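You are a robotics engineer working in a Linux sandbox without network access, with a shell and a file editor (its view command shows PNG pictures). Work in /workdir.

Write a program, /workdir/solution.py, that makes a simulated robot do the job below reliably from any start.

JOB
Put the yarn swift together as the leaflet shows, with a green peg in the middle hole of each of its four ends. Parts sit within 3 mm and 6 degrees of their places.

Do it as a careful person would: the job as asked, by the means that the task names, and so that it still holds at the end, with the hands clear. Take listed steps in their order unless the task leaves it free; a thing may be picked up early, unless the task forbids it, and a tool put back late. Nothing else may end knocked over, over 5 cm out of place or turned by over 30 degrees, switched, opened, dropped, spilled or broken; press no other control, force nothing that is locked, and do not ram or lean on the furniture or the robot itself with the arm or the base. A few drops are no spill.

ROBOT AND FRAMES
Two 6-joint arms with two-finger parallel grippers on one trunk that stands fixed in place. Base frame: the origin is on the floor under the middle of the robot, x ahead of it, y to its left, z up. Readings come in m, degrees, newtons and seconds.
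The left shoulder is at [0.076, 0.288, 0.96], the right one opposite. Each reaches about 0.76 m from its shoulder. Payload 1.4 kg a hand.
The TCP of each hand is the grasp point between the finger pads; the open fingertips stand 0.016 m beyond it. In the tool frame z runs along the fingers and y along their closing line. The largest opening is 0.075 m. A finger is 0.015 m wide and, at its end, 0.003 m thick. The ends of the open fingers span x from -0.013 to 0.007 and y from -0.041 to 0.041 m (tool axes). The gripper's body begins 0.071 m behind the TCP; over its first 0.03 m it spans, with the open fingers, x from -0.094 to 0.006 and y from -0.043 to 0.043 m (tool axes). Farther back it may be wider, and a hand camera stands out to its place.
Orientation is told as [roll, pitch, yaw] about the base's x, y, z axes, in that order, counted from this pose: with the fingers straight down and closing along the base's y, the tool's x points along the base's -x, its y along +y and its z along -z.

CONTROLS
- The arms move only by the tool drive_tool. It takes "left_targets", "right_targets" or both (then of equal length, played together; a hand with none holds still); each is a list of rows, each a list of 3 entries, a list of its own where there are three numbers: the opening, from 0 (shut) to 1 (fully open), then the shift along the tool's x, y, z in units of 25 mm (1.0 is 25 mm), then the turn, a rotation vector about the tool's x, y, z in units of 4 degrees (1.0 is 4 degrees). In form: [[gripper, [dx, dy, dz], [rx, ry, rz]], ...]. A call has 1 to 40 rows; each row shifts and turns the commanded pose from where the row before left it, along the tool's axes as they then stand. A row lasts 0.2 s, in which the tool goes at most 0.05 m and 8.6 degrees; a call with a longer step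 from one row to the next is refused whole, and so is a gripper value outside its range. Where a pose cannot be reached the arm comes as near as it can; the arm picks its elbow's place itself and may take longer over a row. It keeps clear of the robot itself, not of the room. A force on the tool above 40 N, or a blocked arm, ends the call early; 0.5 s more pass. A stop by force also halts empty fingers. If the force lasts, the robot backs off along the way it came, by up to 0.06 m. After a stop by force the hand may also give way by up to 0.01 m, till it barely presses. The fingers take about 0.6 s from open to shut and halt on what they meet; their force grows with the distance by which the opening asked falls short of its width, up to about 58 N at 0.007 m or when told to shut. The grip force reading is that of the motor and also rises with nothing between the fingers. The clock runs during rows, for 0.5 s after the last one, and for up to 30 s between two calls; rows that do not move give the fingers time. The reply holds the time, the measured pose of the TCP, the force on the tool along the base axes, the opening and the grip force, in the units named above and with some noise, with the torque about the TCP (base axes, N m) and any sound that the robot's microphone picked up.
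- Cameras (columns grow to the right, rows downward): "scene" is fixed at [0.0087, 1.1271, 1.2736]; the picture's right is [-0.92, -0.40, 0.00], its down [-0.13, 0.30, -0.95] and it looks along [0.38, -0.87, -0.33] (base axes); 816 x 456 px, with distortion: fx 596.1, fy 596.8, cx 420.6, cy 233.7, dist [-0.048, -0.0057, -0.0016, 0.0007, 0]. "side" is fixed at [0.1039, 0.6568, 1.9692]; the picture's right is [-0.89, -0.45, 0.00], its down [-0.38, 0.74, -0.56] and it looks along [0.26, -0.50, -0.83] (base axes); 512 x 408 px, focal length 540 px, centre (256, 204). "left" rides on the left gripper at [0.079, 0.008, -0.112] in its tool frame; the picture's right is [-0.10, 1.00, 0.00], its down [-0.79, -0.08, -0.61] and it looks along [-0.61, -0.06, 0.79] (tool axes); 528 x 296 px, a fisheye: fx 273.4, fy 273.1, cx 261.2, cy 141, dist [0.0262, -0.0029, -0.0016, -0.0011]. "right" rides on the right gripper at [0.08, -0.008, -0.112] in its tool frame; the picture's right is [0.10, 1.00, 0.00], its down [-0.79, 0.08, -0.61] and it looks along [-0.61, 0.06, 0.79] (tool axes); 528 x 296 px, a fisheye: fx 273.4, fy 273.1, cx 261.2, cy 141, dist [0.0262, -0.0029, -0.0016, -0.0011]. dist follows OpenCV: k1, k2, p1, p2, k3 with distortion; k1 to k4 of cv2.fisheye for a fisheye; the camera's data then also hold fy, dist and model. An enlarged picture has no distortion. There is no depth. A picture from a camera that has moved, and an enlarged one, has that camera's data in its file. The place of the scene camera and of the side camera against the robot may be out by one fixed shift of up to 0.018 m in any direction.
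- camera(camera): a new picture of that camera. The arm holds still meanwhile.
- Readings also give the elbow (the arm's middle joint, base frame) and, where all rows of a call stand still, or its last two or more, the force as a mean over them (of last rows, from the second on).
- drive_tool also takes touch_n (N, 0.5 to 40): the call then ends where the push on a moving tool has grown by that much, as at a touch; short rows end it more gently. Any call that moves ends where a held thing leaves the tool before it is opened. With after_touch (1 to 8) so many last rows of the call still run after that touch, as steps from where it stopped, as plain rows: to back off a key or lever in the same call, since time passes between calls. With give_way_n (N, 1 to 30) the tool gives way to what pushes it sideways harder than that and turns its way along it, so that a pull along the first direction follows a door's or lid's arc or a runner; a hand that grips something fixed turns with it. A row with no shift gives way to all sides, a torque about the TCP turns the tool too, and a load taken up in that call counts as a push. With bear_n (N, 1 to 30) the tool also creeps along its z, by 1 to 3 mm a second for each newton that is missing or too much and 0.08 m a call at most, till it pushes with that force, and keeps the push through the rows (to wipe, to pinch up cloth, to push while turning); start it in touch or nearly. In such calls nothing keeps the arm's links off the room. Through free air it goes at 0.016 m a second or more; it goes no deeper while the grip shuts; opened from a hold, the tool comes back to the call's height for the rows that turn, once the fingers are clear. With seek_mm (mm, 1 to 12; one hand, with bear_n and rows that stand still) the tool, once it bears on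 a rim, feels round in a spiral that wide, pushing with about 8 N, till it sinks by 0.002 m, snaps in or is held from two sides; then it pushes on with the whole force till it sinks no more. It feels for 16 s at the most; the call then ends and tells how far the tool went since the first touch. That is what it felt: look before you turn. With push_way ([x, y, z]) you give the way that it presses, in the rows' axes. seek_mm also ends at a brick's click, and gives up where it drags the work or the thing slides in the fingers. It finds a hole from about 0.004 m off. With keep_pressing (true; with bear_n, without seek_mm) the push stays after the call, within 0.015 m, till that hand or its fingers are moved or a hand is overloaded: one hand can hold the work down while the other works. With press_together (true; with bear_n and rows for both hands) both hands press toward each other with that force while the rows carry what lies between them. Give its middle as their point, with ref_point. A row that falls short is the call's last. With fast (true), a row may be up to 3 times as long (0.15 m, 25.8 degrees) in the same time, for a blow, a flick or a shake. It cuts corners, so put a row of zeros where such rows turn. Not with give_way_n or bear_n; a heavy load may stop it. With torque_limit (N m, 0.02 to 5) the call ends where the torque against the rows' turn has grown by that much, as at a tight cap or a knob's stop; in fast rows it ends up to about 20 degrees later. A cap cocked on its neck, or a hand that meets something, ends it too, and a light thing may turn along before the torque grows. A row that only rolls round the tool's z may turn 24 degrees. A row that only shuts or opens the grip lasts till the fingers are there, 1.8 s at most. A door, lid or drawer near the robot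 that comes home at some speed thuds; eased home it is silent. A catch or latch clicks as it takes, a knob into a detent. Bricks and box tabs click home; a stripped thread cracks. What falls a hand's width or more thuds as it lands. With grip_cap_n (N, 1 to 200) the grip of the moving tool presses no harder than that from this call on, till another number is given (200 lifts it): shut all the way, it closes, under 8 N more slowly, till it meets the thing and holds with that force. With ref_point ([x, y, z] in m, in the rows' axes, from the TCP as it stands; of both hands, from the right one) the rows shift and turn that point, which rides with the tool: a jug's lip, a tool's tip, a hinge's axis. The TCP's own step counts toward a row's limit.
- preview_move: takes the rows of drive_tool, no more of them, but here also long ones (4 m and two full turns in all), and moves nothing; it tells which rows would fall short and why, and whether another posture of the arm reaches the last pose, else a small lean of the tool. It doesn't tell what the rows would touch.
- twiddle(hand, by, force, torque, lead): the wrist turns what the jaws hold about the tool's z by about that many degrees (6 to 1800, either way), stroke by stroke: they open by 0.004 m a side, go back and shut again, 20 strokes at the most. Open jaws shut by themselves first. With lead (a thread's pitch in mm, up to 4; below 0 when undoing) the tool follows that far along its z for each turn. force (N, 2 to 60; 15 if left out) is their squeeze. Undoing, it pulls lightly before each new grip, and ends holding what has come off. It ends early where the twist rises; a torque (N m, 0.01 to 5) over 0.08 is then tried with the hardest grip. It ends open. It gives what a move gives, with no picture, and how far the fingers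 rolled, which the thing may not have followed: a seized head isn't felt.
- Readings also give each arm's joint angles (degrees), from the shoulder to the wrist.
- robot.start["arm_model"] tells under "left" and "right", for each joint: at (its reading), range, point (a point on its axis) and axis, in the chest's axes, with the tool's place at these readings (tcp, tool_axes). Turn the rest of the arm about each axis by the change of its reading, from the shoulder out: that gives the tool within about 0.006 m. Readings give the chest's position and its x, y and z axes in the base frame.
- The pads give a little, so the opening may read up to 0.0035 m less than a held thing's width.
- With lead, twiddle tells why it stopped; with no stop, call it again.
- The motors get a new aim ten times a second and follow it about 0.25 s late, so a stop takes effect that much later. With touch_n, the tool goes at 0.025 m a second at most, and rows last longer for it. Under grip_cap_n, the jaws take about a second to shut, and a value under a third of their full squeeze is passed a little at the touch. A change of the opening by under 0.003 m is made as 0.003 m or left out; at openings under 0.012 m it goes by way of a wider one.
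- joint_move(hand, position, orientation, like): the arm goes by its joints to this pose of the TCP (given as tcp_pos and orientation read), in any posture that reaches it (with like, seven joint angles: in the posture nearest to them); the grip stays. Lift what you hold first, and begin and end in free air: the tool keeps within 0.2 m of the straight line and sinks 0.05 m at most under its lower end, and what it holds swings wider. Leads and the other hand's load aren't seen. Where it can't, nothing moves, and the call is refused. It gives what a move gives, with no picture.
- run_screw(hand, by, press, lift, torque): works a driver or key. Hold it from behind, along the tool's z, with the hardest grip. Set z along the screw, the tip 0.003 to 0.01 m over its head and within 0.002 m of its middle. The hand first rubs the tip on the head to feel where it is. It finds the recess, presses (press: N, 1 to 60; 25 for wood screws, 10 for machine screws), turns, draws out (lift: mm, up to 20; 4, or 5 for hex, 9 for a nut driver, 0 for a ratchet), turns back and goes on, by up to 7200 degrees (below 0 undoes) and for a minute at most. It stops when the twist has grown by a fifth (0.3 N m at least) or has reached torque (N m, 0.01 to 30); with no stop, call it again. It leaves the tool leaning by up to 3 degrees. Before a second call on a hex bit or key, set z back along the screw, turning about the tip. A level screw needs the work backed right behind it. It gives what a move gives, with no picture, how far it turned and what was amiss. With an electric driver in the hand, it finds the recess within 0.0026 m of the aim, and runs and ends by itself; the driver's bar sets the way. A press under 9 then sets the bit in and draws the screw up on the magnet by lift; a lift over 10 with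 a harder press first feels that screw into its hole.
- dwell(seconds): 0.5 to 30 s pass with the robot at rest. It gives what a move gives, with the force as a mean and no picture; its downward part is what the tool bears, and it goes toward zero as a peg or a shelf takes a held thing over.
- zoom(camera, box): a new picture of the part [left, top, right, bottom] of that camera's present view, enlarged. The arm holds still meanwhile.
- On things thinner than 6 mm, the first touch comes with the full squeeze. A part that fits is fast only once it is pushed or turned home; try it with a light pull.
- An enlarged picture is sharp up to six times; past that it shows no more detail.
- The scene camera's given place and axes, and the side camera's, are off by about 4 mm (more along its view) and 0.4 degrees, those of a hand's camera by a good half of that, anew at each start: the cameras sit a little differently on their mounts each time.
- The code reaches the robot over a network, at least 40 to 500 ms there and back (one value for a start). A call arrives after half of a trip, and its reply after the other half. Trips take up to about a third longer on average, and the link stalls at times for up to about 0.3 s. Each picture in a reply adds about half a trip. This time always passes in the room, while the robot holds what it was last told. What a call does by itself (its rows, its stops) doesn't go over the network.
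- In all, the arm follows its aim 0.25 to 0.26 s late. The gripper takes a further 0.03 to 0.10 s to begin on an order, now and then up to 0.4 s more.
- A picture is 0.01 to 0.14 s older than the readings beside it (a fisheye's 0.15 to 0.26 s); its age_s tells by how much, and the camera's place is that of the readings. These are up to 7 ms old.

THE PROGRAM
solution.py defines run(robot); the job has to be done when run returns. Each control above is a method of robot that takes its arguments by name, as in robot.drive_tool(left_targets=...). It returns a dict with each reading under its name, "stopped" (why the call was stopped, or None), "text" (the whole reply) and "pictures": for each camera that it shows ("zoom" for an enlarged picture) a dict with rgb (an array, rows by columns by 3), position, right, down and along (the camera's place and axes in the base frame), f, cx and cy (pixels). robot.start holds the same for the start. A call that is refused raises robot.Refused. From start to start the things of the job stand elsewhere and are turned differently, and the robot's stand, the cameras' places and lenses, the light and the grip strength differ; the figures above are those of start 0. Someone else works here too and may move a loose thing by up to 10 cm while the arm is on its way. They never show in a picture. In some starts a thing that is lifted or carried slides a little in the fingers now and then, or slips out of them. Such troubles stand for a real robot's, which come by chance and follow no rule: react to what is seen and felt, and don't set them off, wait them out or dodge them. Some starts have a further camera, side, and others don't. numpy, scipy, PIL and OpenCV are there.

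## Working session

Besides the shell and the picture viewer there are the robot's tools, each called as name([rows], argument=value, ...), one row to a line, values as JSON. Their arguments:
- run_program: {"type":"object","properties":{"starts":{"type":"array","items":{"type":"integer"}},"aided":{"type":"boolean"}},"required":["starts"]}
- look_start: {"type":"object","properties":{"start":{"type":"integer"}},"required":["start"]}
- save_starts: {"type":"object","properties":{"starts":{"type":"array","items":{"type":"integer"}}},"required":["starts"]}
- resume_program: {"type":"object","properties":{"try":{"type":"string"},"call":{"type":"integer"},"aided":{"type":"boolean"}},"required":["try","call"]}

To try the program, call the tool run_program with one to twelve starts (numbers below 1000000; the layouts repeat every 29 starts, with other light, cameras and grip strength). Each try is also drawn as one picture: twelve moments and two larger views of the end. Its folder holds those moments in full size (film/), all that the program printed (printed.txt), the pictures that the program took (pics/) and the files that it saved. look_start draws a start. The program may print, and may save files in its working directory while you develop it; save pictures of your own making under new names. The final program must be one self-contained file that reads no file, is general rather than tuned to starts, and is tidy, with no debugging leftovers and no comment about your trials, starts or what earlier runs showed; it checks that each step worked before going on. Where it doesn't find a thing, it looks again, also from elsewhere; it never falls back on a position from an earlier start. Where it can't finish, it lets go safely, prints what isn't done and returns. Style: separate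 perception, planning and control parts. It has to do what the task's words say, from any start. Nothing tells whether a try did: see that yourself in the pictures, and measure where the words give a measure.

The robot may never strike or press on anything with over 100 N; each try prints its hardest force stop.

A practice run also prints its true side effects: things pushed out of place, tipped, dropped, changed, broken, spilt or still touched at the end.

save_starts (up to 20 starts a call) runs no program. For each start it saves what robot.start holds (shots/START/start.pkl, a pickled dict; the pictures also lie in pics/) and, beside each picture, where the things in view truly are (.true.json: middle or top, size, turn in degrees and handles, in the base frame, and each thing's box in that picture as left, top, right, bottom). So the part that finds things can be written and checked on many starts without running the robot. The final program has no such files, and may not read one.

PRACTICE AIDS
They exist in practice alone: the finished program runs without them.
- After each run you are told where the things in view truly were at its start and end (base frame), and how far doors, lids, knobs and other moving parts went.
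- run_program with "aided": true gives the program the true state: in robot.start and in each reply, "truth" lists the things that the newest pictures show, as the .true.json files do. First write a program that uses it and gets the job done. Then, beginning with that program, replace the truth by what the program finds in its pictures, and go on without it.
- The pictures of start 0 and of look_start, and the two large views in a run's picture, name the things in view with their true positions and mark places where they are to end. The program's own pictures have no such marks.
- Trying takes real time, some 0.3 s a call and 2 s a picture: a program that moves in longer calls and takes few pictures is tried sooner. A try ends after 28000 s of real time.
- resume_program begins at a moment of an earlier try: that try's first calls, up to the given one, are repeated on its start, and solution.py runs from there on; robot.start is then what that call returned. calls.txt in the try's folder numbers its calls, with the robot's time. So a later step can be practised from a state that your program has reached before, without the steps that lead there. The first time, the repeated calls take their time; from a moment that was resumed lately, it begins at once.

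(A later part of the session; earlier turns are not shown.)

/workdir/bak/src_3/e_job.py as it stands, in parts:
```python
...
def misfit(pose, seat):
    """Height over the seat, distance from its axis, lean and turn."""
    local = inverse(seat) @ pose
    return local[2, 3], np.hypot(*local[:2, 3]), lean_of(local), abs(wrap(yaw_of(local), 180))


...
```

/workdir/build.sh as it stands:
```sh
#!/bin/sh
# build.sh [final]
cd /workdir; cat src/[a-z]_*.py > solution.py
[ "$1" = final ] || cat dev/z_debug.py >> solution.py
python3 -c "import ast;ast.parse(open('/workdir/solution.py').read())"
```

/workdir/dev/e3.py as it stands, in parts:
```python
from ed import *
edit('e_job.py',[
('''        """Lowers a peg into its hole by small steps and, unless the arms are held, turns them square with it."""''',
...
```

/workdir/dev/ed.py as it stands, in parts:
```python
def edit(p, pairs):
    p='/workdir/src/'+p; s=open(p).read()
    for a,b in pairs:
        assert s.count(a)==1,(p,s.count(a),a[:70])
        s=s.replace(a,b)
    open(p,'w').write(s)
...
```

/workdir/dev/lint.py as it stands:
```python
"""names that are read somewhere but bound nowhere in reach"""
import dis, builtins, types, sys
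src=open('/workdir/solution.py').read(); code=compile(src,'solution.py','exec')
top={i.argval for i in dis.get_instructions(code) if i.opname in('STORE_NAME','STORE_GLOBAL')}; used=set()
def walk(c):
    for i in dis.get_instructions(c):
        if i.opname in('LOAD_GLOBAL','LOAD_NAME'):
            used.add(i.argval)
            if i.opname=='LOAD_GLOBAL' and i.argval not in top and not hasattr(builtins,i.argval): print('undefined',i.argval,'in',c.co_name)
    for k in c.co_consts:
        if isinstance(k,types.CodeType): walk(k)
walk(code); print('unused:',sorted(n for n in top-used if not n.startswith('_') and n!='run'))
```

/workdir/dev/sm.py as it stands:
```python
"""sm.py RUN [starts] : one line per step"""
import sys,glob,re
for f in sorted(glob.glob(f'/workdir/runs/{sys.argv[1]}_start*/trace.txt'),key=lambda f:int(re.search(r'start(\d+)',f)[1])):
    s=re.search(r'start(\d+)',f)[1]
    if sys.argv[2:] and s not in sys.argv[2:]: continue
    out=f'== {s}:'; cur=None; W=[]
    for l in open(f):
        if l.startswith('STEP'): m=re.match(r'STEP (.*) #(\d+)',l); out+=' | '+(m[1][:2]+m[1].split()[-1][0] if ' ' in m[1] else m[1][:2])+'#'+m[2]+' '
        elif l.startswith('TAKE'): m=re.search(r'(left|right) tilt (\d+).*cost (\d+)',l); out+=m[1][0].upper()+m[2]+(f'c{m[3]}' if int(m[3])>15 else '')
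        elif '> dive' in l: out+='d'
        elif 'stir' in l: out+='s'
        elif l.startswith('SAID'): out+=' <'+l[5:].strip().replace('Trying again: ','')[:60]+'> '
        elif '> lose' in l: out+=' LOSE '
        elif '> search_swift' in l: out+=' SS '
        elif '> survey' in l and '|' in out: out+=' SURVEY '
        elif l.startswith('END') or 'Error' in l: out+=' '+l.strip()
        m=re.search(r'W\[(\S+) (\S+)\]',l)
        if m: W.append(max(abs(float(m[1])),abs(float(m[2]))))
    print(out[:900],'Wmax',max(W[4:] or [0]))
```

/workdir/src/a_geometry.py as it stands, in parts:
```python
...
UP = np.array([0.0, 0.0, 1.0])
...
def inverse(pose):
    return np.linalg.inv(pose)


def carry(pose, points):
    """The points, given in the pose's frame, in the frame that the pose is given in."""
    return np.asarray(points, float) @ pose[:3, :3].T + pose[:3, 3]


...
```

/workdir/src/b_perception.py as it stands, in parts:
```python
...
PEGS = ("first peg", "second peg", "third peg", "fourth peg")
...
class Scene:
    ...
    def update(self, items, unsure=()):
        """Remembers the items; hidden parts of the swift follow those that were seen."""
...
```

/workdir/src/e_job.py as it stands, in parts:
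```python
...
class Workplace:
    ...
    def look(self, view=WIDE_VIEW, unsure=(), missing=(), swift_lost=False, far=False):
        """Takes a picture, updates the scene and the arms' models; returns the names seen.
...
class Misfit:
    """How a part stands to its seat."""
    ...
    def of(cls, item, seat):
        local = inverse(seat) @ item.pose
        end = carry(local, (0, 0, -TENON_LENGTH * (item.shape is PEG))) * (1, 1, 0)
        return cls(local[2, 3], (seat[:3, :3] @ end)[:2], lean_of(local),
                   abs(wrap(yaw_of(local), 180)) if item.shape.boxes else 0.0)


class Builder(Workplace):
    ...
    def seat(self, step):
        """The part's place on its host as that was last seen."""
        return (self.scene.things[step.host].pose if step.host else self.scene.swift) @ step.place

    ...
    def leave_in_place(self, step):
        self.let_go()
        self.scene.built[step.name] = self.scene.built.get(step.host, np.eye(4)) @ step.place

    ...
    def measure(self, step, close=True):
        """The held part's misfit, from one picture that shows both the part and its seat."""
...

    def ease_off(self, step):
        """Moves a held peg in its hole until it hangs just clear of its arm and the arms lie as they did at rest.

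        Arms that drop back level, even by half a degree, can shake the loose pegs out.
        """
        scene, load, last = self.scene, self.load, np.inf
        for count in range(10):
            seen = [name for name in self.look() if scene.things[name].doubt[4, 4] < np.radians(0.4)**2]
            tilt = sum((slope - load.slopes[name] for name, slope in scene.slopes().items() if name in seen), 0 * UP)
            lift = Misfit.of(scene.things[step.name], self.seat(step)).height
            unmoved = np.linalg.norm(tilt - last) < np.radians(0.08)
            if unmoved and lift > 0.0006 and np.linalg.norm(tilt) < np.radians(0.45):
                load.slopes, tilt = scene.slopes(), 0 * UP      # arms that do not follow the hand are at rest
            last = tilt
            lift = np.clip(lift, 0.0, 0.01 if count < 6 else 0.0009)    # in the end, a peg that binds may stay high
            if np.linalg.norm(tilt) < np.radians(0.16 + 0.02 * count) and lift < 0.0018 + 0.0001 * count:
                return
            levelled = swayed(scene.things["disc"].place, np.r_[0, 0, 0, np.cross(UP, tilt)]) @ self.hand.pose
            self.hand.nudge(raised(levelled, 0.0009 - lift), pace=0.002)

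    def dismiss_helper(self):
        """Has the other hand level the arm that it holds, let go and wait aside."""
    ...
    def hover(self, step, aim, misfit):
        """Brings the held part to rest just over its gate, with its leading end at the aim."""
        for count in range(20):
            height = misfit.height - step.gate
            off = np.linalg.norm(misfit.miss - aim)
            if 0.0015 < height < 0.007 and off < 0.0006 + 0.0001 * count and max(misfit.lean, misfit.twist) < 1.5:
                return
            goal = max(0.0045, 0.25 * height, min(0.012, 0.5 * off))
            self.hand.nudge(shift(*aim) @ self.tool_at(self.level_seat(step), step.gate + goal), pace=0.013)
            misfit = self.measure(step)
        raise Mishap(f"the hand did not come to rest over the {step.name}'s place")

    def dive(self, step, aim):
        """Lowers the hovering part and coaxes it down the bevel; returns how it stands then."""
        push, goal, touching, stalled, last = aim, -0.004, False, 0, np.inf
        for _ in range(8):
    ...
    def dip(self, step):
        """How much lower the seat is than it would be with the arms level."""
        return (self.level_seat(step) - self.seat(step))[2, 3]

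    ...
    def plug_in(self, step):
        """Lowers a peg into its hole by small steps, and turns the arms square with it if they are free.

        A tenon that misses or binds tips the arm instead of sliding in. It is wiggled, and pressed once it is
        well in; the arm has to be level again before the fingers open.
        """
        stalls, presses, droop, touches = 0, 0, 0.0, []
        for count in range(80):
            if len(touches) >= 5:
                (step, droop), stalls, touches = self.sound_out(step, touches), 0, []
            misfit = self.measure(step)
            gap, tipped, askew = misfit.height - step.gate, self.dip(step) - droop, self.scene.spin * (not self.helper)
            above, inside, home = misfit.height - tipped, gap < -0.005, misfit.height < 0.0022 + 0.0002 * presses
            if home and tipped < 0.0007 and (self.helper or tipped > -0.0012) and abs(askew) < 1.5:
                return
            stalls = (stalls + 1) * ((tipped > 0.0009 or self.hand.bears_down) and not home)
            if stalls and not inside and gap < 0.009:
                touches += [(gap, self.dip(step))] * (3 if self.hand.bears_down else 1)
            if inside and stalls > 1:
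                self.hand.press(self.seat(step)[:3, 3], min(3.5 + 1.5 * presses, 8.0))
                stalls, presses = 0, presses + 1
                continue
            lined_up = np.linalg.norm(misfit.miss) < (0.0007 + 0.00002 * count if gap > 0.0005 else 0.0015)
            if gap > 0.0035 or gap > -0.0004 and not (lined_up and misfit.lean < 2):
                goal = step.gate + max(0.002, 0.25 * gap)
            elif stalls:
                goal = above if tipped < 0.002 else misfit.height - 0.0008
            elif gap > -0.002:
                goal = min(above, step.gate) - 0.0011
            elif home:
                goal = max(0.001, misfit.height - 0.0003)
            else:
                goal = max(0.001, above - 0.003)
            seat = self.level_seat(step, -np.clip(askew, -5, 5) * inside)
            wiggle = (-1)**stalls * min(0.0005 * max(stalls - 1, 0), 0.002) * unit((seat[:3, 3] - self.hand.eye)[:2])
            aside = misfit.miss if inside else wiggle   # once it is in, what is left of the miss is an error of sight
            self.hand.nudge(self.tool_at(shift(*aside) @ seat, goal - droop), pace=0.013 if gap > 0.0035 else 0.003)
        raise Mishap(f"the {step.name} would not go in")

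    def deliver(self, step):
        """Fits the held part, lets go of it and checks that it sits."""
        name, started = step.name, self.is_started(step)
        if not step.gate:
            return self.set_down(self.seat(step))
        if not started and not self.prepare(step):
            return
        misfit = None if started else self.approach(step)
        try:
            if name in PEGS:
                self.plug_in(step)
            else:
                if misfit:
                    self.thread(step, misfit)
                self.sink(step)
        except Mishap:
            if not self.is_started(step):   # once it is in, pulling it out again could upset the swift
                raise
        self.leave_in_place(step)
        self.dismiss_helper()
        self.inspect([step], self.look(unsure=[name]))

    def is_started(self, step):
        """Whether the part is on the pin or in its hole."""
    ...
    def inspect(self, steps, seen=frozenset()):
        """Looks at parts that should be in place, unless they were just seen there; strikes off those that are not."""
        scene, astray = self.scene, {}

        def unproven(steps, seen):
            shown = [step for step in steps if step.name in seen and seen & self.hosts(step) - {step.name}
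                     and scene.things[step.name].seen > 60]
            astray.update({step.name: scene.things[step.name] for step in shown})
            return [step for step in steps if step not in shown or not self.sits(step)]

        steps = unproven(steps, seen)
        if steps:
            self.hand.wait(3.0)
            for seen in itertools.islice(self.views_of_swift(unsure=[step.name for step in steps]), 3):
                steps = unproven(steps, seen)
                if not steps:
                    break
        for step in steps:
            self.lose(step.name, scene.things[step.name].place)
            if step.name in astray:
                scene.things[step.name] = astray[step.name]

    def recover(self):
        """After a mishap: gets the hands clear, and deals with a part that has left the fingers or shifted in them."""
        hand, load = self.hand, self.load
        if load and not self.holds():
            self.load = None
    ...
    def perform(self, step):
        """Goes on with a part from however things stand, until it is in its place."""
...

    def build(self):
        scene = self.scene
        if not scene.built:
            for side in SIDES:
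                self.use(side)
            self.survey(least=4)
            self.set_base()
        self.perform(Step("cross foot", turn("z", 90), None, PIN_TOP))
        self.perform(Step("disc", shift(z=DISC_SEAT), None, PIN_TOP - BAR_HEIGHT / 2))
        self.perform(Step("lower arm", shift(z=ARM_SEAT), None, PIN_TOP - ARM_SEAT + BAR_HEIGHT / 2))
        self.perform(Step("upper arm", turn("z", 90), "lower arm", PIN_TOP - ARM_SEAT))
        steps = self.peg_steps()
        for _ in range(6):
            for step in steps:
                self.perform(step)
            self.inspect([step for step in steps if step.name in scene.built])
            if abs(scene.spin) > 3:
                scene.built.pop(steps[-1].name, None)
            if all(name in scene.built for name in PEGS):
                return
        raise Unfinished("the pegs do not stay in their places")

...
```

```bash
cd /workdir; mkdir -p bak/src_22 && cp src/*.py bak/src_22/; cat > /tmp/p.py <<'E'
import sys; sys.path.insert(0,'dev'); from ed import *
edit('e_job.py',[
('''    def ease_off(self, step):
''','''    def lift_of(self, step):
        """How far a peg in its hole is off its seat; what seems to be a miss is an error along the line of sight."""
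        into_seat = inverse(self.seat(step))
        shoulder = carry(into_seat, self.scene.things[step.name].place)
        sight = shoulder - carry(into_seat, self.hand.eye)
        return shoulder[2] - np.clip(sight[2] * (shoulder[:2] @ sight[:2]) / (sight[:2] @ sight[:2]), -0.0015, 0.0015)

    def ease_off(self, step):
'''),
('''            seen = [name for name in self.look() if scene.things[name].doubt[4, 4] < np.radians(0.4)**2]
            tilt = sum((slope - load.slopes[name] for name, slope in scene.slopes().items() if name in seen), 0 * UP)
            lift = Misfit.of(scene.things[step.name], self.seat(step)).height
            unmoved = np.linalg.norm(tilt - last) < np.radians(0.08)
            if unmoved and lift > 0.0006 and np.linalg.norm(tilt) < np.radians(0.45):
                load.slopes, tilt = scene.slopes(), 0 * UP      # arms that do not follow the hand are at rest
''','''            seen = [name for name in self.look() if scene.things[name].doubt[4, 4] < np.radians(0.65)**2]
            slopes = {name: slope for name, slope in scene.slopes().items() if name in seen}
            tilt, lift = sum((slopes[name] - load.slopes[name] for name in slopes), 0 * UP), self.lift_of(step)
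            unmoved = np.linalg.norm(tilt - last) < np.radians(0.08)
            if unmoved and lift > 0.0006 and np.linalg.norm(tilt) < np.radians(0.45):
                load.slopes.update(slopes)      # arms that do not follow the hand are at rest
                tilt = 0 * UP
'''),
('''        stalls, presses, droop, touches = 0, 0, 0.0, []
''','''        stalls, presses, droop, touches, dips = 0, 0, 0.0, [], []
'''),
('''            misfit = self.measure(step)
            gap, tipped, askew = misfit.height - step.gate, self.dip(step) - droop, self.scene.spin * (not self.helper)
            above, inside, home = misfit.height - tipped, gap < -0.005, misfit.height < 0.0022 + 0.0002 * presses
            if home and tipped < 0.0007 and (self.helper or tipped > -0.0012) and abs(askew) < 1.5:
                return
''','''            misfit, free = self.measure(step), not self.helper
            dips.append(self.dip(step))
            gap, tipped, askew = misfit.height - step.gate, dips[-1] - droop, self.scene.spin * free
            above, inside, home = misfit.height - tipped, gap < -0.005, misfit.height < 0.0022 + 0.0002 * presses
            sunk = (dips[-1] - np.median(dips)) * (free and misfit.height < 0.001)  # under the peg's shoulder
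            if home and sunk < 0.0004 and tipped < 0.0007 and (tipped > -0.0012 or not free) and abs(askew) < 1.5:
                return
'''),
('''                touches += [(gap, self.dip(step))] * (3 if self.hand.bears_down else 1)
''','''                touches += [(gap, dips[-1])] * (3 if self.hand.bears_down else 1)
'''),
('''                goal = max(0.001, misfit.height - 0.0003)
''','''                goal = max(0.001, misfit.height - 0.0003, (above + sunk + 0.0005) * (sunk > 0))
'''),
('''        self.leave_in_place(step)
        self.dismiss_helper()
        self.inspect([step], self.look(unsure=[name]))
''','''        self.leave_in_place(step)
        self.dismiss_helper()
        spin, seen = self.scene.spin, self.look(unsure=[name])
        self.inspect([step], seen if abs(self.scene.spin - spin) < 1.5 else set())  # arms that turn are not at rest
'''),
('''            for step in steps:
                self.perform(step)
            self.inspect([step for step in steps if step.name in scene.built])
            if abs(scene.spin) > 3:
                scene.built.pop(steps[-1].name, None)
''','''            for step in steps:
                self.perform(step)
                if self.is_askew():
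                    scene.built.pop(step.name, None)
                    self.perform(step)
            self.inspect([step for step in steps if step.name in scene.built])
            if self.is_askew():
                scene.built.pop(steps[-1].name, None)
'''),
('''    def build(self):
''','''    def is_askew(self):
        """Whether the arms should be turned back square, which is safest while no other peg is in to be shaken out."""
        return abs(self.scene.spin) > (2.0 if len(set(PEGS) & set(self.scene.built)) < 2 else 4.5)

    def build(self):
'''),
])
E
python3 /tmp/p.py; ./build.sh; python3 dev/lint.py; sed -n '/def plug_in/,/def deliver/p' src/e_job.py
```

```text
unused: []
    def plug_in(self, step):
        """Lowers a peg into its hole by small steps, and turns the arms square with it if they are free.

        A tenon that misses or binds tips the arm instead of sliding in. It is wiggled, and pressed once it is
        well in; the arm has to be level again before the fingers open.
        """
        stalls, presses, droop, touches, dips = 0, 0, 0.0, [], []
        for count in range(80):
            if len(touches) >= 5:
                (step, droop), stalls, touches = self.sound_out(step, touches), 0, []
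            misfit, free = self.measure(step), not self.helper
            dips.append(self.dip(step))
            gap, tipped, askew = misfit.height - step.gate, dips[-1] - droop, self.scene.spin * free
            above, inside, home = misfit.height - tipped, gap < -0.005, misfit.height < 0.0022 + 0.0002 * presses
            sunk = (dips[-1] - np.median(dips)) * (free and misfit.height < 0.001)  # under the peg's shoulder
            if home and sunk < 0.0004 and tipped < 0.0007 and (tipped > -0.0012 or not free) and abs(askew) < 1.5:
                return
            stalls = (stalls + 1) * ((tipped > 0.0009 or self.hand.bears_down) and not home)
            if stalls and not inside and gap < 0.009:
                touches += [(gap, dips[-1])] * (3 if self.hand.bears_down else 1)
            if inside and stalls > 1:
                self.hand.press(self.seat(step)[:3, 3], min(3.5 + 1.5 * presses, 8.0))
                stalls, presses = 0, presses + 1
                continue
            lined_up = np.linalg.norm(misfit.miss) < (0.0007 + 0.00002 * count if gap > 0.0005 else 0.0015)
            if gap > 0.0035 or gap > -0.0004 and not (lined_up and misfit.lean < 2):
                goal = step.gate + max(0.002, 0.25 * gap)
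            elif stalls:
                goal = above if tipped < 0.002 else misfit.height - 0.0008
            elif gap > -0.002:
                goal = min(above, step.gate) - 0.0011
            elif home:
                goal = max(0.001, misfit.height - 0.0003, (above + sunk + 0.0005) * (sunk > 0))
            else:
                goal = max(0.001, above - 0.003)
            seat = self.level_seat(step, -np.clip(askew, -5, 5) * inside)
            wiggle = (-1)**stalls * min(0.0005 * max(stalls - 1, 0), 0.002) * unit((seat[:3, 3] - self.hand.eye)[:2])
            aside = misfit.miss if inside else wiggle   # once it is in, what is left of the miss is an error of sight
            self.hand.nudge(self.tool_at(shift(*aside) @ seat, goal - droop), pace=0.013 if gap > 0.0035 else 0.003)
        raise Mishap(f"the {step.name} would not go in")

    def deliver(self, step):
```

run_program(starts=[48,54,77,78,79,80,81,83,84,85,86,106], aided=true)

```text
start 48: the program ran to its end; ended at 559 s after 366 calls; force stops 0; side effects: none; picture: runs/072_start48/film.png
truly, at the start (base frame, m): swift base middle [0.494, -0.077, 0.77], turned 89.0 degrees; dark cross foot middle [0.434, 0.187, 0.763], turned 2.0 degrees; bearing disc middle [0.515, -0.339, 0.752], turned -178.0 degrees; swift arm middle [0.431, 0.267, 0.763], turned 2.0 degrees; swift arm middle [0.428, 0.347, 0.763], turned 2.0 degrees; green yarn peg middle [0.35, -0.306, 0.798], turned -93.0 degrees; green yarn peg middle [0.346, -0.406, 0.798], turned -93.0 degrees; green yarn peg middle [0.45, -0.31, 0.798], turned -93.0 degrees; green yarn peg middle [0.446, -0.41, 0.798], turned -93.0 degrees; swift bar board middle [0.431, 0.267, 0.747], turned -88.0 degrees; closet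 door middle [0.327, -0.766, 1.056], slid to 0.88 (shut 0.0, open 0.88); swift peg board middle [0.447, -0.37, 0.752], turned -93.0 degrees
truly, at the end (base frame, m): swift base middle [0.386, -0.06, 0.77], turned 0.0 degrees; dark cross foot middle [0.386, -0.061, 0.749], turned -90.0 degrees; bearing disc middle [0.386, -0.06, 0.764], turned -58.0 degrees; swift arm middle [0.386, -0.061, 0.779], turned -1.0 degrees; swift arm middle [0.387, -0.061, 0.779], turned -90.0 degrees; green yarn peg middle [0.387, 0.044, 0.822], turned -48.0 degrees; green yarn peg middle [0.386, -0.166, 0.822], turned -63.0 degrees; green yarn peg middle [0.491, -0.062, 0.822], turned -63.0 degrees; green yarn peg middle [0.281, -0.059, 0.822], turned -47.0 degrees; swift bar board middle [0.431, 0.267, 0.747], turned -88.0 degrees; swift peg board middle [0.446, -0.37, 0.752], turned -93.0 degrees; closet door middle [0.327, -0.766, 1.056], slid to 0.88 (shut 0.0, open 0.88)
truly, parts that move: closet door slides from 0 (shut) to 880 (open) mm: 880 at the start, 880 to 880 on the way, 880 at the end
The yarn swift is together.

start 54: the program ran to its end; ended at 1334 s after 728 calls; force stops 0; side effects: none; picture: runs/072_start54/film.png
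truly, at the start (base frame, m): swift base middle [0.453, 0.009, 0.77], turned 94.0 degrees; dark cross foot middle [0.473, 0.238, 0.763], turned 5.0 degrees; bearing disc middle [0.628, -0.312, 0.75], turned -95.0 degrees; swift arm middle [0.466, 0.318, 0.763], turned 5.0 degrees; swift arm middle [0.459, 0.398, 0.763], turned 5.0 degrees; green yarn peg middle [0.357, -0.244, 0.798], turned -94.0 degrees; green yarn peg middle [0.349, -0.343, 0.798], turned -94.0 degrees; green yarn peg middle [0.456, -0.251, 0.798], turned -94.0 degrees; green yarn peg middle [0.449, -0.351, 0.798], turned -94.0 degrees; closet door middle [0.327, -0.716, 1.056], slid to 0.88 (shut 0.0, open 0.88); swift bar board middle [0.466, 0.318, 0.747], turned -85.0 degrees; swift peg board middle [0.452, -0.311, 0.752], turned -94.0 degrees
truly, at the end (base frame, m): swift base middle [0.496, 0.041, 0.77], turned 95.0 degrees; dark cross foot middle [0.496, 0.041, 0.749], turned 5.0 degrees; bearing disc middle [0.496, 0.041, 0.764], turned -37.0 degrees; swift arm middle [0.496, 0.041, 0.779], turned 6.0 degrees; swift arm middle [0.496, 0.041, 0.779], turned 95.0 degrees; green yarn peg middle [0.487, 0.146, 0.822], turned 16.0 degrees; green yarn peg middle [0.638, 0.141, 0.748], turned -24.0 degrees; green yarn peg middle [0.474, 0.177, 0.748], turned -94.0 degrees; green yarn peg middle [0.691, -0.133, 0.748], turned 150.0 degrees; swift peg board middle [0.451, -0.311, 0.752], turned -94.0 degrees; swift bar board middle [0.466, 0.318, 0.747], turned -85.0 degrees; closet door middle [0.327, -0.716, 1.056], slid to 0.88 (shut 0.0, open 0.88)
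truly, parts that move: closet door slides from 0 (shut) to 880 (open) mm: 880 at the start, 880 to 880 on the way, 880 at the end
Trying again: the fourth peg is not where it was.
Trying again: the hand did not get to the fourth peg.
Trying again: the second peg is not where it was.
Trying again: the second peg is not where it was.
Trying again: the second peg is not where it was.
Trying again: the second peg is not where it was.
Trying again: the hand did not get to the third peg.
Not finished: the third peg is out of reach. Not in place: third peg.

start 77: the program ran to its end; ended at 542 s after 373 calls; force stops 0; side effects: none; picture: runs/072_start77/film.png
truly, at the start (base frame, m): swift base middle [0.494, -0.077, 0.77], turned 89.0 degrees; dark cross foot middle [0.434, 0.187, 0.763], turned 2.0 degrees; bearing disc middle [0.515, -0.339, 0.752], turned -178.0 degrees; swift arm middle [0.431, 0.267, 0.763], turned 2.0 degrees; swift arm middle [0.428, 0.347, 0.763], turned 2.0 degrees; green yarn peg middle [0.35, -0.306, 0.798], turned -93.0 degrees; green yarn peg middle [0.346, -0.406, 0.798], turned -93.0 degrees; green yarn peg middle [0.45, -0.31, 0.798], turned -93.0 degrees; green yarn peg middle [0.446, -0.41, 0.798], turned -93.0 degrees; closet door middle [0.327, -0.766, 1.056], slid to 0.88 (shut 0.0, open 0.88); swift bar board middle [0.431, 0.267, 0.747], turned -88.0 degrees; swift peg board middle [0.447, -0.37, 0.752], turned -93.0 degrees
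truly, at the end (base frame, m): swift base middle [0.387, -0.061, 0.77], turned 0.0 degrees; dark cross foot middle [0.388, -0.061, 0.749], turned -90.0 degrees; bearing disc middle [0.388, -0.061, 0.764], turned -148.0 degrees; swift arm middle [0.387, -0.061, 0.779], turned 0.0 degrees; swift arm middle [0.387, -0.061, 0.779], turned -91.0 degrees; green yarn peg middle [0.388, 0.044, 0.822], turned -50.0 degrees; green yarn peg middle [0.386, -0.166, 0.822], turned -48.0 degrees; green yarn peg middle [0.492, -0.062, 0.822], turned -62.0 degrees; green yarn peg middle [0.282, -0.06, 0.822], turned -48.0 degrees; swift peg board middle [0.446, -0.371, 0.752], turned -93.0 degrees; swift bar board middle [0.431, 0.267, 0.747], turned -88.0 degrees; closet door middle [0.327, -0.766, 1.056], slid to 0.88 (shut 0.0, open 0.88)
truly, parts that move: closet door slides from 0 (shut) to 880 (open) mm: 880 at the start, 880 to 880 on the way, 880 at the end
The yarn swift is together.

start 78: the program ran to its end; ended at 634 s after 385 calls; force stops 0; side effects: none; picture: runs/072_start78/film.png
truly, at the start (base frame, m): swift base middle [0.555, -0.004, 0.77], turned 180.0 degrees; dark cross foot middle [0.489, 0.296, 0.763], turned 3.0 degrees; bearing disc middle [0.656, -0.19, 0.752], turned -143.0 degrees; swift arm middle [0.451, 0.381, 0.763], turned 175.0 degrees; swift arm middle [0.481, 0.455, 0.763], turned 3.0 degrees; green yarn peg middle [0.404, -0.224, 0.798], turned -85.0 degrees; green yarn peg middle [0.413, -0.323, 0.798], turned -85.0 degrees; green yarn peg middle [0.504, -0.215, 0.798], turned -85.0 degrees; green yarn peg middle [0.512, -0.315, 0.798], turned -85.0 degrees; closet door middle [0.377, -0.666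, 1.056], slid to 0.88 (shut 0.0, open 0.88); swift bar board middle [0.485, 0.375, 0.747], turned -87.0 degrees; swift peg board middle [0.509, -0.275, 0.752], turned -85.0 degrees
truly, at the end (base frame, m): swift base middle [0.447, 0.002, 0.77], turned 180.0 degrees; dark cross foot middle [0.447, 0.002, 0.749], turned -90.0 degrees; bearing disc middle [0.448, 0.002, 0.764], turned -128.0 degrees; swift arm middle [0.448, 0.003, 0.779], turned -180.0 degrees; swift arm middle [0.448, 0.003, 0.779], turned -90.0 degrees; green yarn peg middle [0.343, 0.002, 0.822], turned -41.0 degrees; green yarn peg middle [0.448, -0.102, 0.822], turned -53.0 degrees; green yarn peg middle [0.448, 0.108, 0.822], turned -15.0 degrees; green yarn peg middle [0.553, 0.003, 0.822], turned 4.0 degrees; closet door middle [0.377, -0.666, 1.056], slid to 0.88 (shut 0.0, open 0.88); swift bar board middle [0.485, 0.376, 0.747], turned -87.0 degrees; swift peg board middle [0.507, -0.276, 0.752], turned -85.0 degrees
truly, parts that move: closet door slides from 0 (shut) to 880 (open) mm: 880 at the start, 880 to 880 on the way, 880 at the end
The yarn swift is together.

start 79: the program ran to its end; ended at 565 s after 403 calls; force stops 0; side effects: none; picture: runs/072_start79/film.png
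truly, at the start (base frame, m): swift base middle [0.517, -0.029, 0.77], turned -43.0 degrees; dark cross foot middle [0.517, 0.195, 0.763], turned 0.0 degrees; bearing disc middle [0.662, -0.262, 0.752], turned -110.0 degrees; swift arm middle [0.516, 0.275, 0.763], turned 0.0 degrees; swift arm middle [0.516, 0.355, 0.763], turned 0.0 degrees; green yarn peg middle [0.418, -0.323, 0.798], turned -85.0 degrees; green yarn peg middle [0.427, -0.423, 0.798], turned -85.0 degrees; green yarn peg middle [0.518, -0.314, 0.798], turned -85.0 degrees; green yarn peg middle [0.527, -0.413, 0.798], turned -85.0 degrees; swift peg board middle [0.523, -0.374, 0.752], turned -85.0 degrees; swift bar board middle [0.516, 0.275, 0.747], turned -90.0 degrees
truly, at the end (base frame, m): swift base middle [0.468, -0.028, 0.77], turned 0.0 degrees; dark cross foot middle [0.468, -0.028, 0.749], turned -90.0 degrees; bearing disc middle [0.468, -0.028, 0.764], turned -64.0 degrees; swift arm middle [0.468, -0.028, 0.779], turned 1.0 degrees; swift arm middle [0.468, -0.028, 0.779], turned -89.0 degrees; green yarn peg middle [0.363, -0.03, 0.822], turned -37.0 degrees; green yarn peg middle [0.47, -0.133, 0.822], turned -58.0 degrees; green yarn peg middle [0.467, 0.077, 0.822], turned -8.0 degrees; green yarn peg middle [0.573, -0.027, 0.822], turned 8.0 degrees; swift bar board middle [0.516, 0.275, 0.747], turned -90.0 degrees; swift peg board middle [0.521, -0.373, 0.752], turned -85.0 degrees; closet door middle [0.377, -0.766, 1.056], slid to 0.88 (shut 0.0, open 0.88)
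truly, parts that move: closet door slides from 0 (shut) to 880 (open) mm: 880 at the start, 880 to 880 on the way, 880 at the end
The yarn swift is together.

start 80: the program ran to its end; ended at 713 s after 406 calls; force stops 0; side effects: none; picture: runs/072_start80/film.png
truly, at the start (base frame, m): swift base middle [0.501, 0.034, 0.77], turned -8.0 degrees; dark cross foot middle [0.458, 0.285, 0.763], turned -8.0 degrees; bearing disc middle [0.586, -0.301, 0.752], turned -39.0 degrees; swift arm middle [0.469, 0.364, 0.763], turned -8.0 degrees; swift arm middle [0.48, 0.443, 0.763], turned -8.0 degrees; green yarn peg middle [0.369, -0.189, 0.798], turned -95.0 degrees; green yarn peg middle [0.36, -0.289, 0.798], turned -95.0 degrees; green yarn peg middle [0.468, -0.198, 0.798], turned -95.0 degrees; green yarn peg middle [0.459, -0.298, 0.798], turned -95.0 degrees; swift peg board middle [0.463, -0.258, 0.752], turned -95.0 degrees; swift bar board middle [0.469, 0.364, 0.747], turned -98.0 degrees; closet door middle [0.327, -0.666, 1.056], slid to 0.88 (shut 0.0, open 0.88)
truly, at the end (base frame, m): swift base middle [0.406, 0.029, 0.77], turned -61.0 degrees; dark cross foot middle [0.406, 0.029, 0.749], turned 29.0 degrees; bearing disc middle [0.406, 0.03, 0.764], turned -1.0 degrees; swift arm middle [0.406, 0.029, 0.779], turned -61.0 degrees; swift arm middle [0.406, 0.029, 0.779], turned 29.0 degrees; green yarn peg middle [0.355, 0.12, 0.822], turned -58.0 degrees; green yarn peg middle [0.458, -0.063, 0.822], turned -51.0 degrees; green yarn peg middle [0.497, 0.081, 0.822], turned -52.0 degrees; green yarn peg middle [0.314, -0.022, 0.822], turned -40.0 degrees; closet door middle [0.327, -0.666, 1.056], slid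 to 0.88 (shut 0.0, open 0.88); swift bar board middle [0.469, 0.364, 0.747], turned -98.0 degrees; swift peg board middle [0.461, -0.259, 0.752], turned -95.0 degrees
truly, parts that move: closet door slides from 0 (shut) to 880 (open) mm: 880 at the start, 880 to 880 on the way, 880 at the end
The yarn swift is together.

start 81: the program ran to its end; ended at 724 s after 440 calls; force stops 0; side effects: none; picture: runs/072_start81/film.png
truly, at the start (base frame, m): swift base middle [0.537, 0.076, 0.77], turned -177.0 degrees; dark cross foot middle [0.519, 0.304, 0.763], turned 6.0 degrees; bearing disc middle [0.678, -0.255, 0.752], turned 14.0 degrees; swift arm middle [0.511, 0.383, 0.763], turned 6.0 degrees; swift arm middle [0.503, 0.463, 0.763], turned 6.0 degrees; green yarn peg middle [0.409, -0.214, 0.798], turned -82.0 degrees; green yarn peg middle [0.423, -0.313, 0.798], turned -82.0 degrees; green yarn peg middle [0.508, -0.199, 0.798], turned -82.0 degrees; green yarn peg middle [0.522, -0.298, 0.798], turned -82.0 degrees; closet door middle [0.377, -0.666, 1.056], slid to 0.88 (shut 0.0, open 0.88); swift bar board middle [0.511, 0.383, 0.747], turned -84.0 degrees; swift peg board middle [0.516, -0.259, 0.752], turned -82.0 degrees
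truly, at the end (base frame, m): swift base middle [0.449, 0.017, 0.77], turned 105.0 degrees; dark cross foot middle [0.449, 0.017, 0.749], turned 15.0 degrees; bearing disc middle [0.449, 0.017, 0.764], turned 75.0 degrees; swift arm middle [0.45, 0.017, 0.779], turned -75.0 degrees; swift arm middle [0.45, 0.017, 0.779], turned 15.0 degrees; green yarn peg middle [0.551, 0.045, 0.822], turned -96.0 degrees; green yarn peg middle [0.348, -0.011, 0.822], turned -37.0 degrees; green yarn peg middle [0.422, 0.119, 0.822], turned -21.0 degrees; green yarn peg middle [0.477, -0.085, 0.822], turned -51.0 degrees; closet door middle [0.377, -0.666, 1.056], slid to 0.88 (shut 0.0, open 0.88); swift bar board middle [0.511, 0.383, 0.747], turned -84.0 degrees; swift peg board middle [0.515, -0.259, 0.752], turned -82.0 degrees
truly, parts that move: closet door slides from 0 (shut) to 880 (open) mm: 880 at the start, 880 to 880 on the way, 880 at the end
Trying again: the left hand was stopped (stopped in row 6 (left hand): the held thing left the tool; the commanded pose is now the measured one).
Trying again: the left hand was stopped (stopped in row 7 (left hand): the held thing left the tool; the commanded pose is now the measured one).
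The yarn swift is together.

start 83: the program ran to its end; ended at 679 s after 388 calls; force stops 0; side effects: none; picture: runs/072_start83/film.png
truly, at the start (base frame, m): swift base middle [0.453, 0.009, 0.77], turned 94.0 degrees; dark cross foot middle [0.473, 0.238, 0.763], turned 5.0 degrees; bearing disc middle [0.628, -0.312, 0.75], turned -95.0 degrees; swift arm middle [0.466, 0.318, 0.763], turned 5.0 degrees; swift arm middle [0.459, 0.398, 0.763], turned 5.0 degrees; green yarn peg middle [0.357, -0.244, 0.798], turned -94.0 degrees; green yarn peg middle [0.349, -0.343, 0.798], turned -94.0 degrees; green yarn peg middle [0.456, -0.251, 0.798], turned -94.0 degrees; green yarn peg middle [0.449, -0.351, 0.798], turned -94.0 degrees; closet door middle [0.327, -0.716, 1.056], slid to 0.88 (shut 0.0, open 0.88); swift bar board middle [0.466, 0.318, 0.747], turned -85.0 degrees; swift peg board middle [0.452, -0.311, 0.752], turned -94.0 degrees
truly, at the end (base frame, m): swift base middle [0.453, 0.009, 0.77], turned 94.0 degrees; dark cross foot middle [0.453, 0.009, 0.749], turned 4.0 degrees; bearing disc middle [0.453, 0.01, 0.764], turned -77.0 degrees; swift arm middle [0.453, 0.009, 0.779], turned -86.0 degrees; swift arm middle [0.453, 0.009, 0.779], turned 5.0 degrees; green yarn peg middle [0.349, 0.001, 0.822], turned -104.0 degrees; green yarn peg middle [0.461, -0.095, 0.822], turned -68.0 degrees; green yarn peg middle [0.445, 0.114, 0.822], turned -19.0 degrees; green yarn peg middle [0.558, 0.018, 0.822], turned -12.0 degrees; swift peg board middle [0.45, -0.311, 0.752], turned -94.0 degrees; swift bar board middle [0.466, 0.318, 0.747], turned -85.0 degrees; closet door middle [0.327, -0.716, 1.056],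 slid to 0.88 (shut 0.0, open 0.88)
truly, parts that move: closet door slides from 0 (shut) to 880 (open) mm: 880 at the start, 880 to 880 on the way, 880 at the end
The yarn swift is together.

start 84: the program ran to its end; ended at 761 s after 434 calls; force stops 0; side effects: none; picture: runs/072_start84/film.png
truly, at the start (base frame, m): swift base middle [0.531, -0.03, 0.77], turned 161.0 degrees; dark cross foot middle [0.448, 0.23, 0.763], turned 3.0 degrees; bearing disc middle [0.635, -0.334, 0.749], turned 177.0 degrees; swift arm middle [0.462, 0.322, 0.763], turned -172.0 degrees; swift arm middle [0.439, 0.389, 0.763], turned 3.0 degrees; green yarn peg middle [0.351, -0.248, 0.798], turned -89.0 degrees; green yarn peg middle [0.353, -0.348, 0.798], turned -89.0 degrees; green yarn peg middle [0.451, -0.246, 0.798], turned -89.0 degrees; green yarn peg middle [0.453, -0.346, 0.798], turned -89.0 degrees; closet door middle [0.327, -0.716, 1.056], slid to 0.88 (shut 0.0, open 0.88); swift bar board middle [0.444, 0.31, 0.747], turned -87.0 degrees; swift peg board middle [0.452, -0.306, 0.752], turned -89.0 degrees
truly, at the end (base frame, m): swift base middle [0.41, -0.033, 0.77], turned 105.0 degrees; dark cross foot middle [0.41, -0.033, 0.749], turned 15.0 degrees; bearing disc middle [0.41, -0.033, 0.764], turned -133.0 degrees; swift arm middle [0.41, -0.033, 0.779], turned 107.0 degrees; swift arm middle [0.41, -0.033, 0.779], turned 17.0 degrees; green yarn peg middle [0.511, -0.003, 0.822], turned -104.0 degrees; green yarn peg middle [0.44, -0.133, 0.822], turned -47.0 degrees; green yarn peg middle [0.38, 0.067, 0.822], turned -60.0 degrees; green yarn peg middle [0.31, -0.063, 0.822], turned -28.0 degrees; swift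 peg board middle [0.45, -0.307, 0.752], turned -89.0 degrees; swift bar board middle [0.444, 0.31, 0.747], turned -87.0 degrees; closet door middle [0.327, -0.716, 1.056], slid to 0.88 (shut 0.0, open 0.88)
truly, parts that move: closet door slides from 0 (shut) to 880 (open) mm: 880 at the start, 880 to 880 on the way, 880 at the end
Trying again: the disc is not where it was.
The yarn swift is together.

start 85: the program ran to its end; ended at 600 s after 350 calls; force stops 0; side effects: none; picture: runs/072_start85/film.png
truly, at the start (base frame, m): swift base middle [0.372, 0.091, 0.77], turned -138.0 degrees; dark cross foot middle [0.389, 0.339, 0.763], turned 4.0 degrees; bearing disc middle [0.466, -0.208, 0.752], turned -58.0 degrees; swift arm middle [0.384, 0.419, 0.763], turned 4.0 degrees; swift arm middle [0.379, 0.498, 0.763], turned 4.0 degrees; green yarn peg middle [0.297, -0.135, 0.798], turned -95.0 degrees; green yarn peg middle [0.289, -0.235, 0.798], turned -95.0 degrees; green yarn peg middle [0.397, -0.143, 0.798], turned -95.0 degrees; green yarn peg middle [0.389, -0.243, 0.798], turned -95.0 degrees; swift peg board middle [0.392, -0.203, 0.752], turned -95.0 degrees; swift bar board middle [0.384, 0.419, 0.747], turned -86.0 degrees
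truly, at the end (base frame, m): swift base middle [0.372, 0.094, 0.77], turned -138.0 degrees; dark cross foot middle [0.372, 0.093, 0.749], turned -48.0 degrees; bearing disc middle [0.372, 0.093, 0.764], turned -29.0 degrees; swift arm middle [0.372, 0.093, 0.779], turned 42.0 degrees; swift arm middle [0.372, 0.093, 0.779], turned -48.0 degrees; green yarn peg middle [0.302, 0.172, 0.822], turned -39.0 degrees; green yarn peg middle [0.45, 0.163, 0.822], turned -36.0 degrees; green yarn peg middle [0.293, 0.024, 0.822], turned -69.0 degrees; green yarn peg middle [0.442, 0.015, 0.822], turned -70.0 degrees; closet door middle [0.277, -0.616, 1.056], slid to 0.88 (shut 0.0, open 0.88); swift bar board middle [0.384, 0.419, 0.747], turned -86.0 degrees; swift peg board middle [0.391, -0.202, 0.752], turned -95.0 degrees
truly, parts that move: closet door slides from 0 (shut) to 880 (open) mm: 880 at the start, 880 to 880 on the way, 880 at the end
The yarn swift is together.

start 86: the program ran to its end; ended at 595 s after 368 calls; force stops 0; side effects: none; picture: runs/072_start86/film.png
truly, at the start (base frame, m): swift base middle [0.579, -0.096, 0.77], turned 40.0 degrees; dark cross foot middle [0.524, 0.176, 0.763], turned -2.0 degrees; bearing disc middle [0.58, -0.344, 0.752], turned -78.0 degrees; swift arm middle [0.527, 0.256, 0.763], turned -2.0 degrees; swift arm middle [0.529, 0.336, 0.763], turned -2.0 degrees; green yarn peg middle [0.417, -0.303, 0.798], turned -95.0 degrees; green yarn peg middle [0.408, -0.402, 0.798], turned -95.0 degrees; green yarn peg middle [0.517, -0.311, 0.798], turned -95.0 degrees; green yarn peg middle [0.508, -0.411, 0.798], turned -95.0 degrees; closet door middle [0.377, -0.766, 1.056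], slid to 0.88 (shut 0.0, open 0.88); swift bar board middle [0.527, 0.256, 0.747], turned -92.0 degrees; swift peg board middle [0.511, -0.371, 0.752], turned -95.0 degrees
truly, at the end (base frame, m): swift base middle [0.48, -0.062, 0.77], turned -1.0 degrees; dark cross foot middle [0.479, -0.062, 0.749], turned -91.0 degrees; bearing disc middle [0.48, -0.062, 0.764], turned 27.0 degrees; swift arm middle [0.48, -0.062, 0.779], turned -1.0 degrees; swift arm middle [0.48, -0.062, 0.779], turned -91.0 degrees; green yarn peg middle [0.482, 0.043, 0.822], turned -54.0 degrees; green yarn peg middle [0.585, -0.065, 0.822], turned -37.0 degrees; green yarn peg middle [0.375, -0.06, 0.822], turned -54.0 degrees; green yarn peg middle [0.477, -0.167, 0.822], turned -53.0 degrees; swift peg board middle [0.51, -0.371, 0.752], turned -95.0 degrees; swift bar board middle [0.527, 0.256, 0.747], turned -92.0 degrees
truly, parts that move: closet door slides from 0 (shut) to 880 (open) mm: 880 at the start, 880 to 880 on the way, 880 at the end
The yarn swift is together.

start 106: the program ran to its end; ended at 634 s after 395 calls; force stops 0; side effects: none; picture: runs/072_start106/film.png
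truly, at the start (base frame, m): swift base middle [0.494, -0.077, 0.77], turned 89.0 degrees; dark cross foot middle [0.434, 0.187, 0.763], turned 2.0 degrees; bearing disc middle [0.515, -0.339, 0.752], turned -178.0 degrees; swift arm middle [0.431, 0.267, 0.763], turned 2.0 degrees; swift arm middle [0.428, 0.347, 0.763], turned 2.0 degrees; green yarn peg middle [0.35, -0.306, 0.798], turned -93.0 degrees; green yarn peg middle [0.346, -0.406, 0.798], turned -93.0 degrees; green yarn peg middle [0.45, -0.31, 0.798], turned -93.0 degrees; green yarn peg middle [0.446, -0.41, 0.798], turned -93.0 degrees; closet door middle [0.327, -0.766, 1.056], slid to 0.88 (shut 0.0, open 0.88); swift bar board middle [0.431, 0.267, 0.747], turned -88.0 degrees; swift peg board middle [0.447, -0.37, 0.752], turned -93.0 degrees
truly, at the end (base frame, m): swift base middle [0.387, -0.059, 0.77], turned 0.0 degrees; dark cross foot middle [0.387, -0.059, 0.749], turned -90.0 degrees; bearing disc middle [0.387, -0.058, 0.764], turned -57.0 degrees; swift arm middle [0.387, -0.059, 0.779], turned -1.0 degrees; swift arm middle [0.387, -0.059, 0.779], turned -91.0 degrees; green yarn peg middle [0.388, 0.046, 0.822], turned -44.0 degrees; green yarn peg middle [0.385, -0.164, 0.822], turned -47.0 degrees; green yarn peg middle [0.492, -0.061, 0.822], turned -70.0 degrees; green yarn peg middle [0.282, -0.058, 0.822], turned -48.0 degrees; swift peg board middle [0.446, -0.37, 0.752], turned -93.0 degrees; swift bar board middle [0.431, 0.267, 0.747], turned -88.0 degrees; closet door middle [0.327, -0.766, 1.056], slid to 0.88 (shut 0.0, open 0.88)
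truly, parts that move: closet door slides from 0 (shut) to 880 (open) mm: 880 at the start, 880 to 880 on the way, 880 at the end
The yarn swift is together.
```

```bash
cd /workdir; python3 dev/sm.py 072 54 81 84; grep -n "STEP\|TAKE\|SAID\|> \|!!" runs/072_start54/trace.txt | awk '/STEP .* peg/{c++} c>=1' | head -70 | cut -c1-150
```

```text
== 54: | crf#15 L15ds | di#52  LOSE R42L15c19d | loa#118 L15d | upa#143 L15d | sep#169 R35 | thp#205 R35L20 | fip#293 R42c16L42 | fop#360 R20L20 LOSE R58c119 LOSE  <the fourth peg is not where it was.> L65c76 <the hand did not get to the fourth peg.> L70c20R58c25 SS  LOSE  LOSE  | sep#579 L70c132 LOSE  <the second peg is not where it was.> L70c152 LOSE  <the second peg is not where it was.>  SURVEY L70c127 LOSE  <the second peg is not where it was.> L55c125 LOSE  <the second peg is not where it was.> L42 SS  | thp#691 R48c187 <the hand did not get to the third peg.>  <Not finished: the third peg is out of reach. Not in place: t>  END real 2617s cpu 279s calls 728 Wmax 41.0
== 81: | ba#15 L15 <the left hand was stopped (stopped in row 6 (left hand): the>  LOSE L15 | crf#52 L25 <the left hand was stopped (stopped in row 7 (left hand): the>  LOSE L15dd | di#102  LOSE R42c16R22c22d | loa#160 L15d | upa#188 L15d | fop#218 R35 | sep#260 R42L42 | thp#318 R20L20 | fip#380 R35L35 <The yarn swift is together.>  END real 1375s cpu 97s calls 440 Wmax 5.0
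== 84: | ba#15 L25 | crf#35 L15d | di#69  LOSE R42 LOSE  <the disc is not where it was.> R42R15c19d | loa#136 L15d | upa#172 L25d | fop#200 R20 | fip#242 R28L42 | sep#314 R28L28 | thp#370 R20L20 <The yarn swift is together.>  END real 1565s cpu 113s calls 434 Wmax 4.0
168:STEP second peg #169 seat [0.447 0.112 0.788] yaw -85 errors [-0.2 -0.5 0.5 4.5 1.8 4.9][22 1 -1] [-0.2 -0.2 0.3 -3.4 0.6 -1.8][-6 -4 2]
169:TAKE second peg #169 t=288.0 right tilt 35 x0 spins 330 135 cost 6 at [0.462 -0.252 0.764]
170:     jaw 40 -> 39.5
176:     jaw 0 -> 14.6
180:   > plug_in
200:   > let_go
201:     jaw 40 -> 39.5
203:STEP third peg #205 seat [0.353 -0.000 0.788] yaw 5 errors [-0.2 -0.6 0.5 4.5 1.8 4.9][22 1 -1] [-0.2 -0.1 0.3 -3.4 0.6 -1.8][-7 -4 3]
204:TAKE third peg #205 t=355.8 right tilt 35 x0 spins 60 45 cost 5 at [0.362 -0.244 0.764]
205:     jaw 40 -> 39.5
213:     jaw 0 -> 14.6
215:   > steady left tilt 20 spin 60
216:TAKE second peg #217 t=376.8 left tilt 20 x0 spins 60 60 cost 0 at [0.448 0.113 0.789]
217:     jaw 40 -> 39.5
227:     jaw 0 -> 14.6
231:   > plug_in
285:   > let_go
286:     jaw 40 -> 39.5
287:   > ease_off
289:   > let_go
290:     jaw 40 -> 39.5
292:STEP first peg #293 seat [0.563 0.019 0.787] yaw 5 errors [-0.2 -0.6 0.5 4.5 1.8 4.9][22 1 -0] [-0.1 -0.0 0.3 -3.3 0.6 -1.8][-7 -3 3]
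293:TAKE first peg #293 t=486.2 right tilt 42 x0 spins 330 45 cost 16 at [0.454 -0.352 0.764]
294:     jaw 40 -> 39.5
302:     jaw 0 -> 14.6
304:   > steady left tilt 42 spin 330
305:TAKE third peg #305 t=506.8 left tilt 42 x0 spins 330 330 cost 4 at [0.353 -0.001 0.790]
306:     jaw 40 -> 39.5
316:     jaw 0 -> 14.6
320:   > plug_in
353:   > let_go
354:     jaw 40 -> 39.5
355:   > ease_off
357:   > let_go
358:     jaw 40 -> 39.5
360:STEP fourth peg #360 seat [0.469 -0.095 0.787] yaw -85 errors [-0.2 -0.6 0.5 4.6 1.8 4.8][23 1 -1] [-0.1 -0.0 0.3 -3.4 0.6 -1.9][-7 -3 3]
361:TAKE fourth peg #360 t=583.6 right tilt 20 x0 spins 345 105 cost 1 at [0.353 -0.344 0.764]
362:     jaw 40 -> 39.5
370:     jaw 0 -> 14.6
372:   > steady left tilt 20 spin 30
373:TAKE second peg #372 t=604.1 left tilt 20 x0 spins 30 30 cost 0 at [0.450 0.114 0.788]
374:     jaw 40 -> 39.5
392:     jaw 0 -> 14.3
396:   > plug_in
424:   > let_go
425:     jaw 40 -> 39.5
426:   > ease_off
432:   > let_go
433:     jaw 40 -> 40.0
439:   > lose fourth peg [406.5 -63.9 788.0]
440:   > search fourth peg
445:TAKE fourth peg #446 t=732.4 right tilt 58 x-15 spins 0 0 cost 119 at [0.352 -0.047 0.751]
446:     jaw 36 -> 35.6
458:   > lose fourth peg [359.0 -25.5 748.0]
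459:SAID Trying again: the fourth peg is not where it was.
460:   > recover
461:   > search fourth peg
464:TAKE fourth peg #465 t=785.1 left tilt 65 x-14 spins 20 80 cost 76 at [0.298 -0.008 0.750]
465:     jaw 36 -> 36.1
498:SAID Trying again: the hand did not get to the fourth peg.
499:   > recover
500:TAKE fourth peg #501 t=838.1 left tilt 70 x-11 spins 340 330 cost 20 at [0.298 -0.001 0.750]
501:     jaw 36 -> 36.1
507:     jaw 0 -> 14.6
509:   > set_down [272.2 -5.9 750.1]
519:   > let_go
520:     jaw 36 -> 35.3
522:TAKE fourth peg #524 t=875.5 right tilt 58 x-15 spins 0 140 cost 25 at [0.255 -0.019 0.751]
523:     jaw 36 -> 35.6
531:     jaw 0 -> 14.8
```

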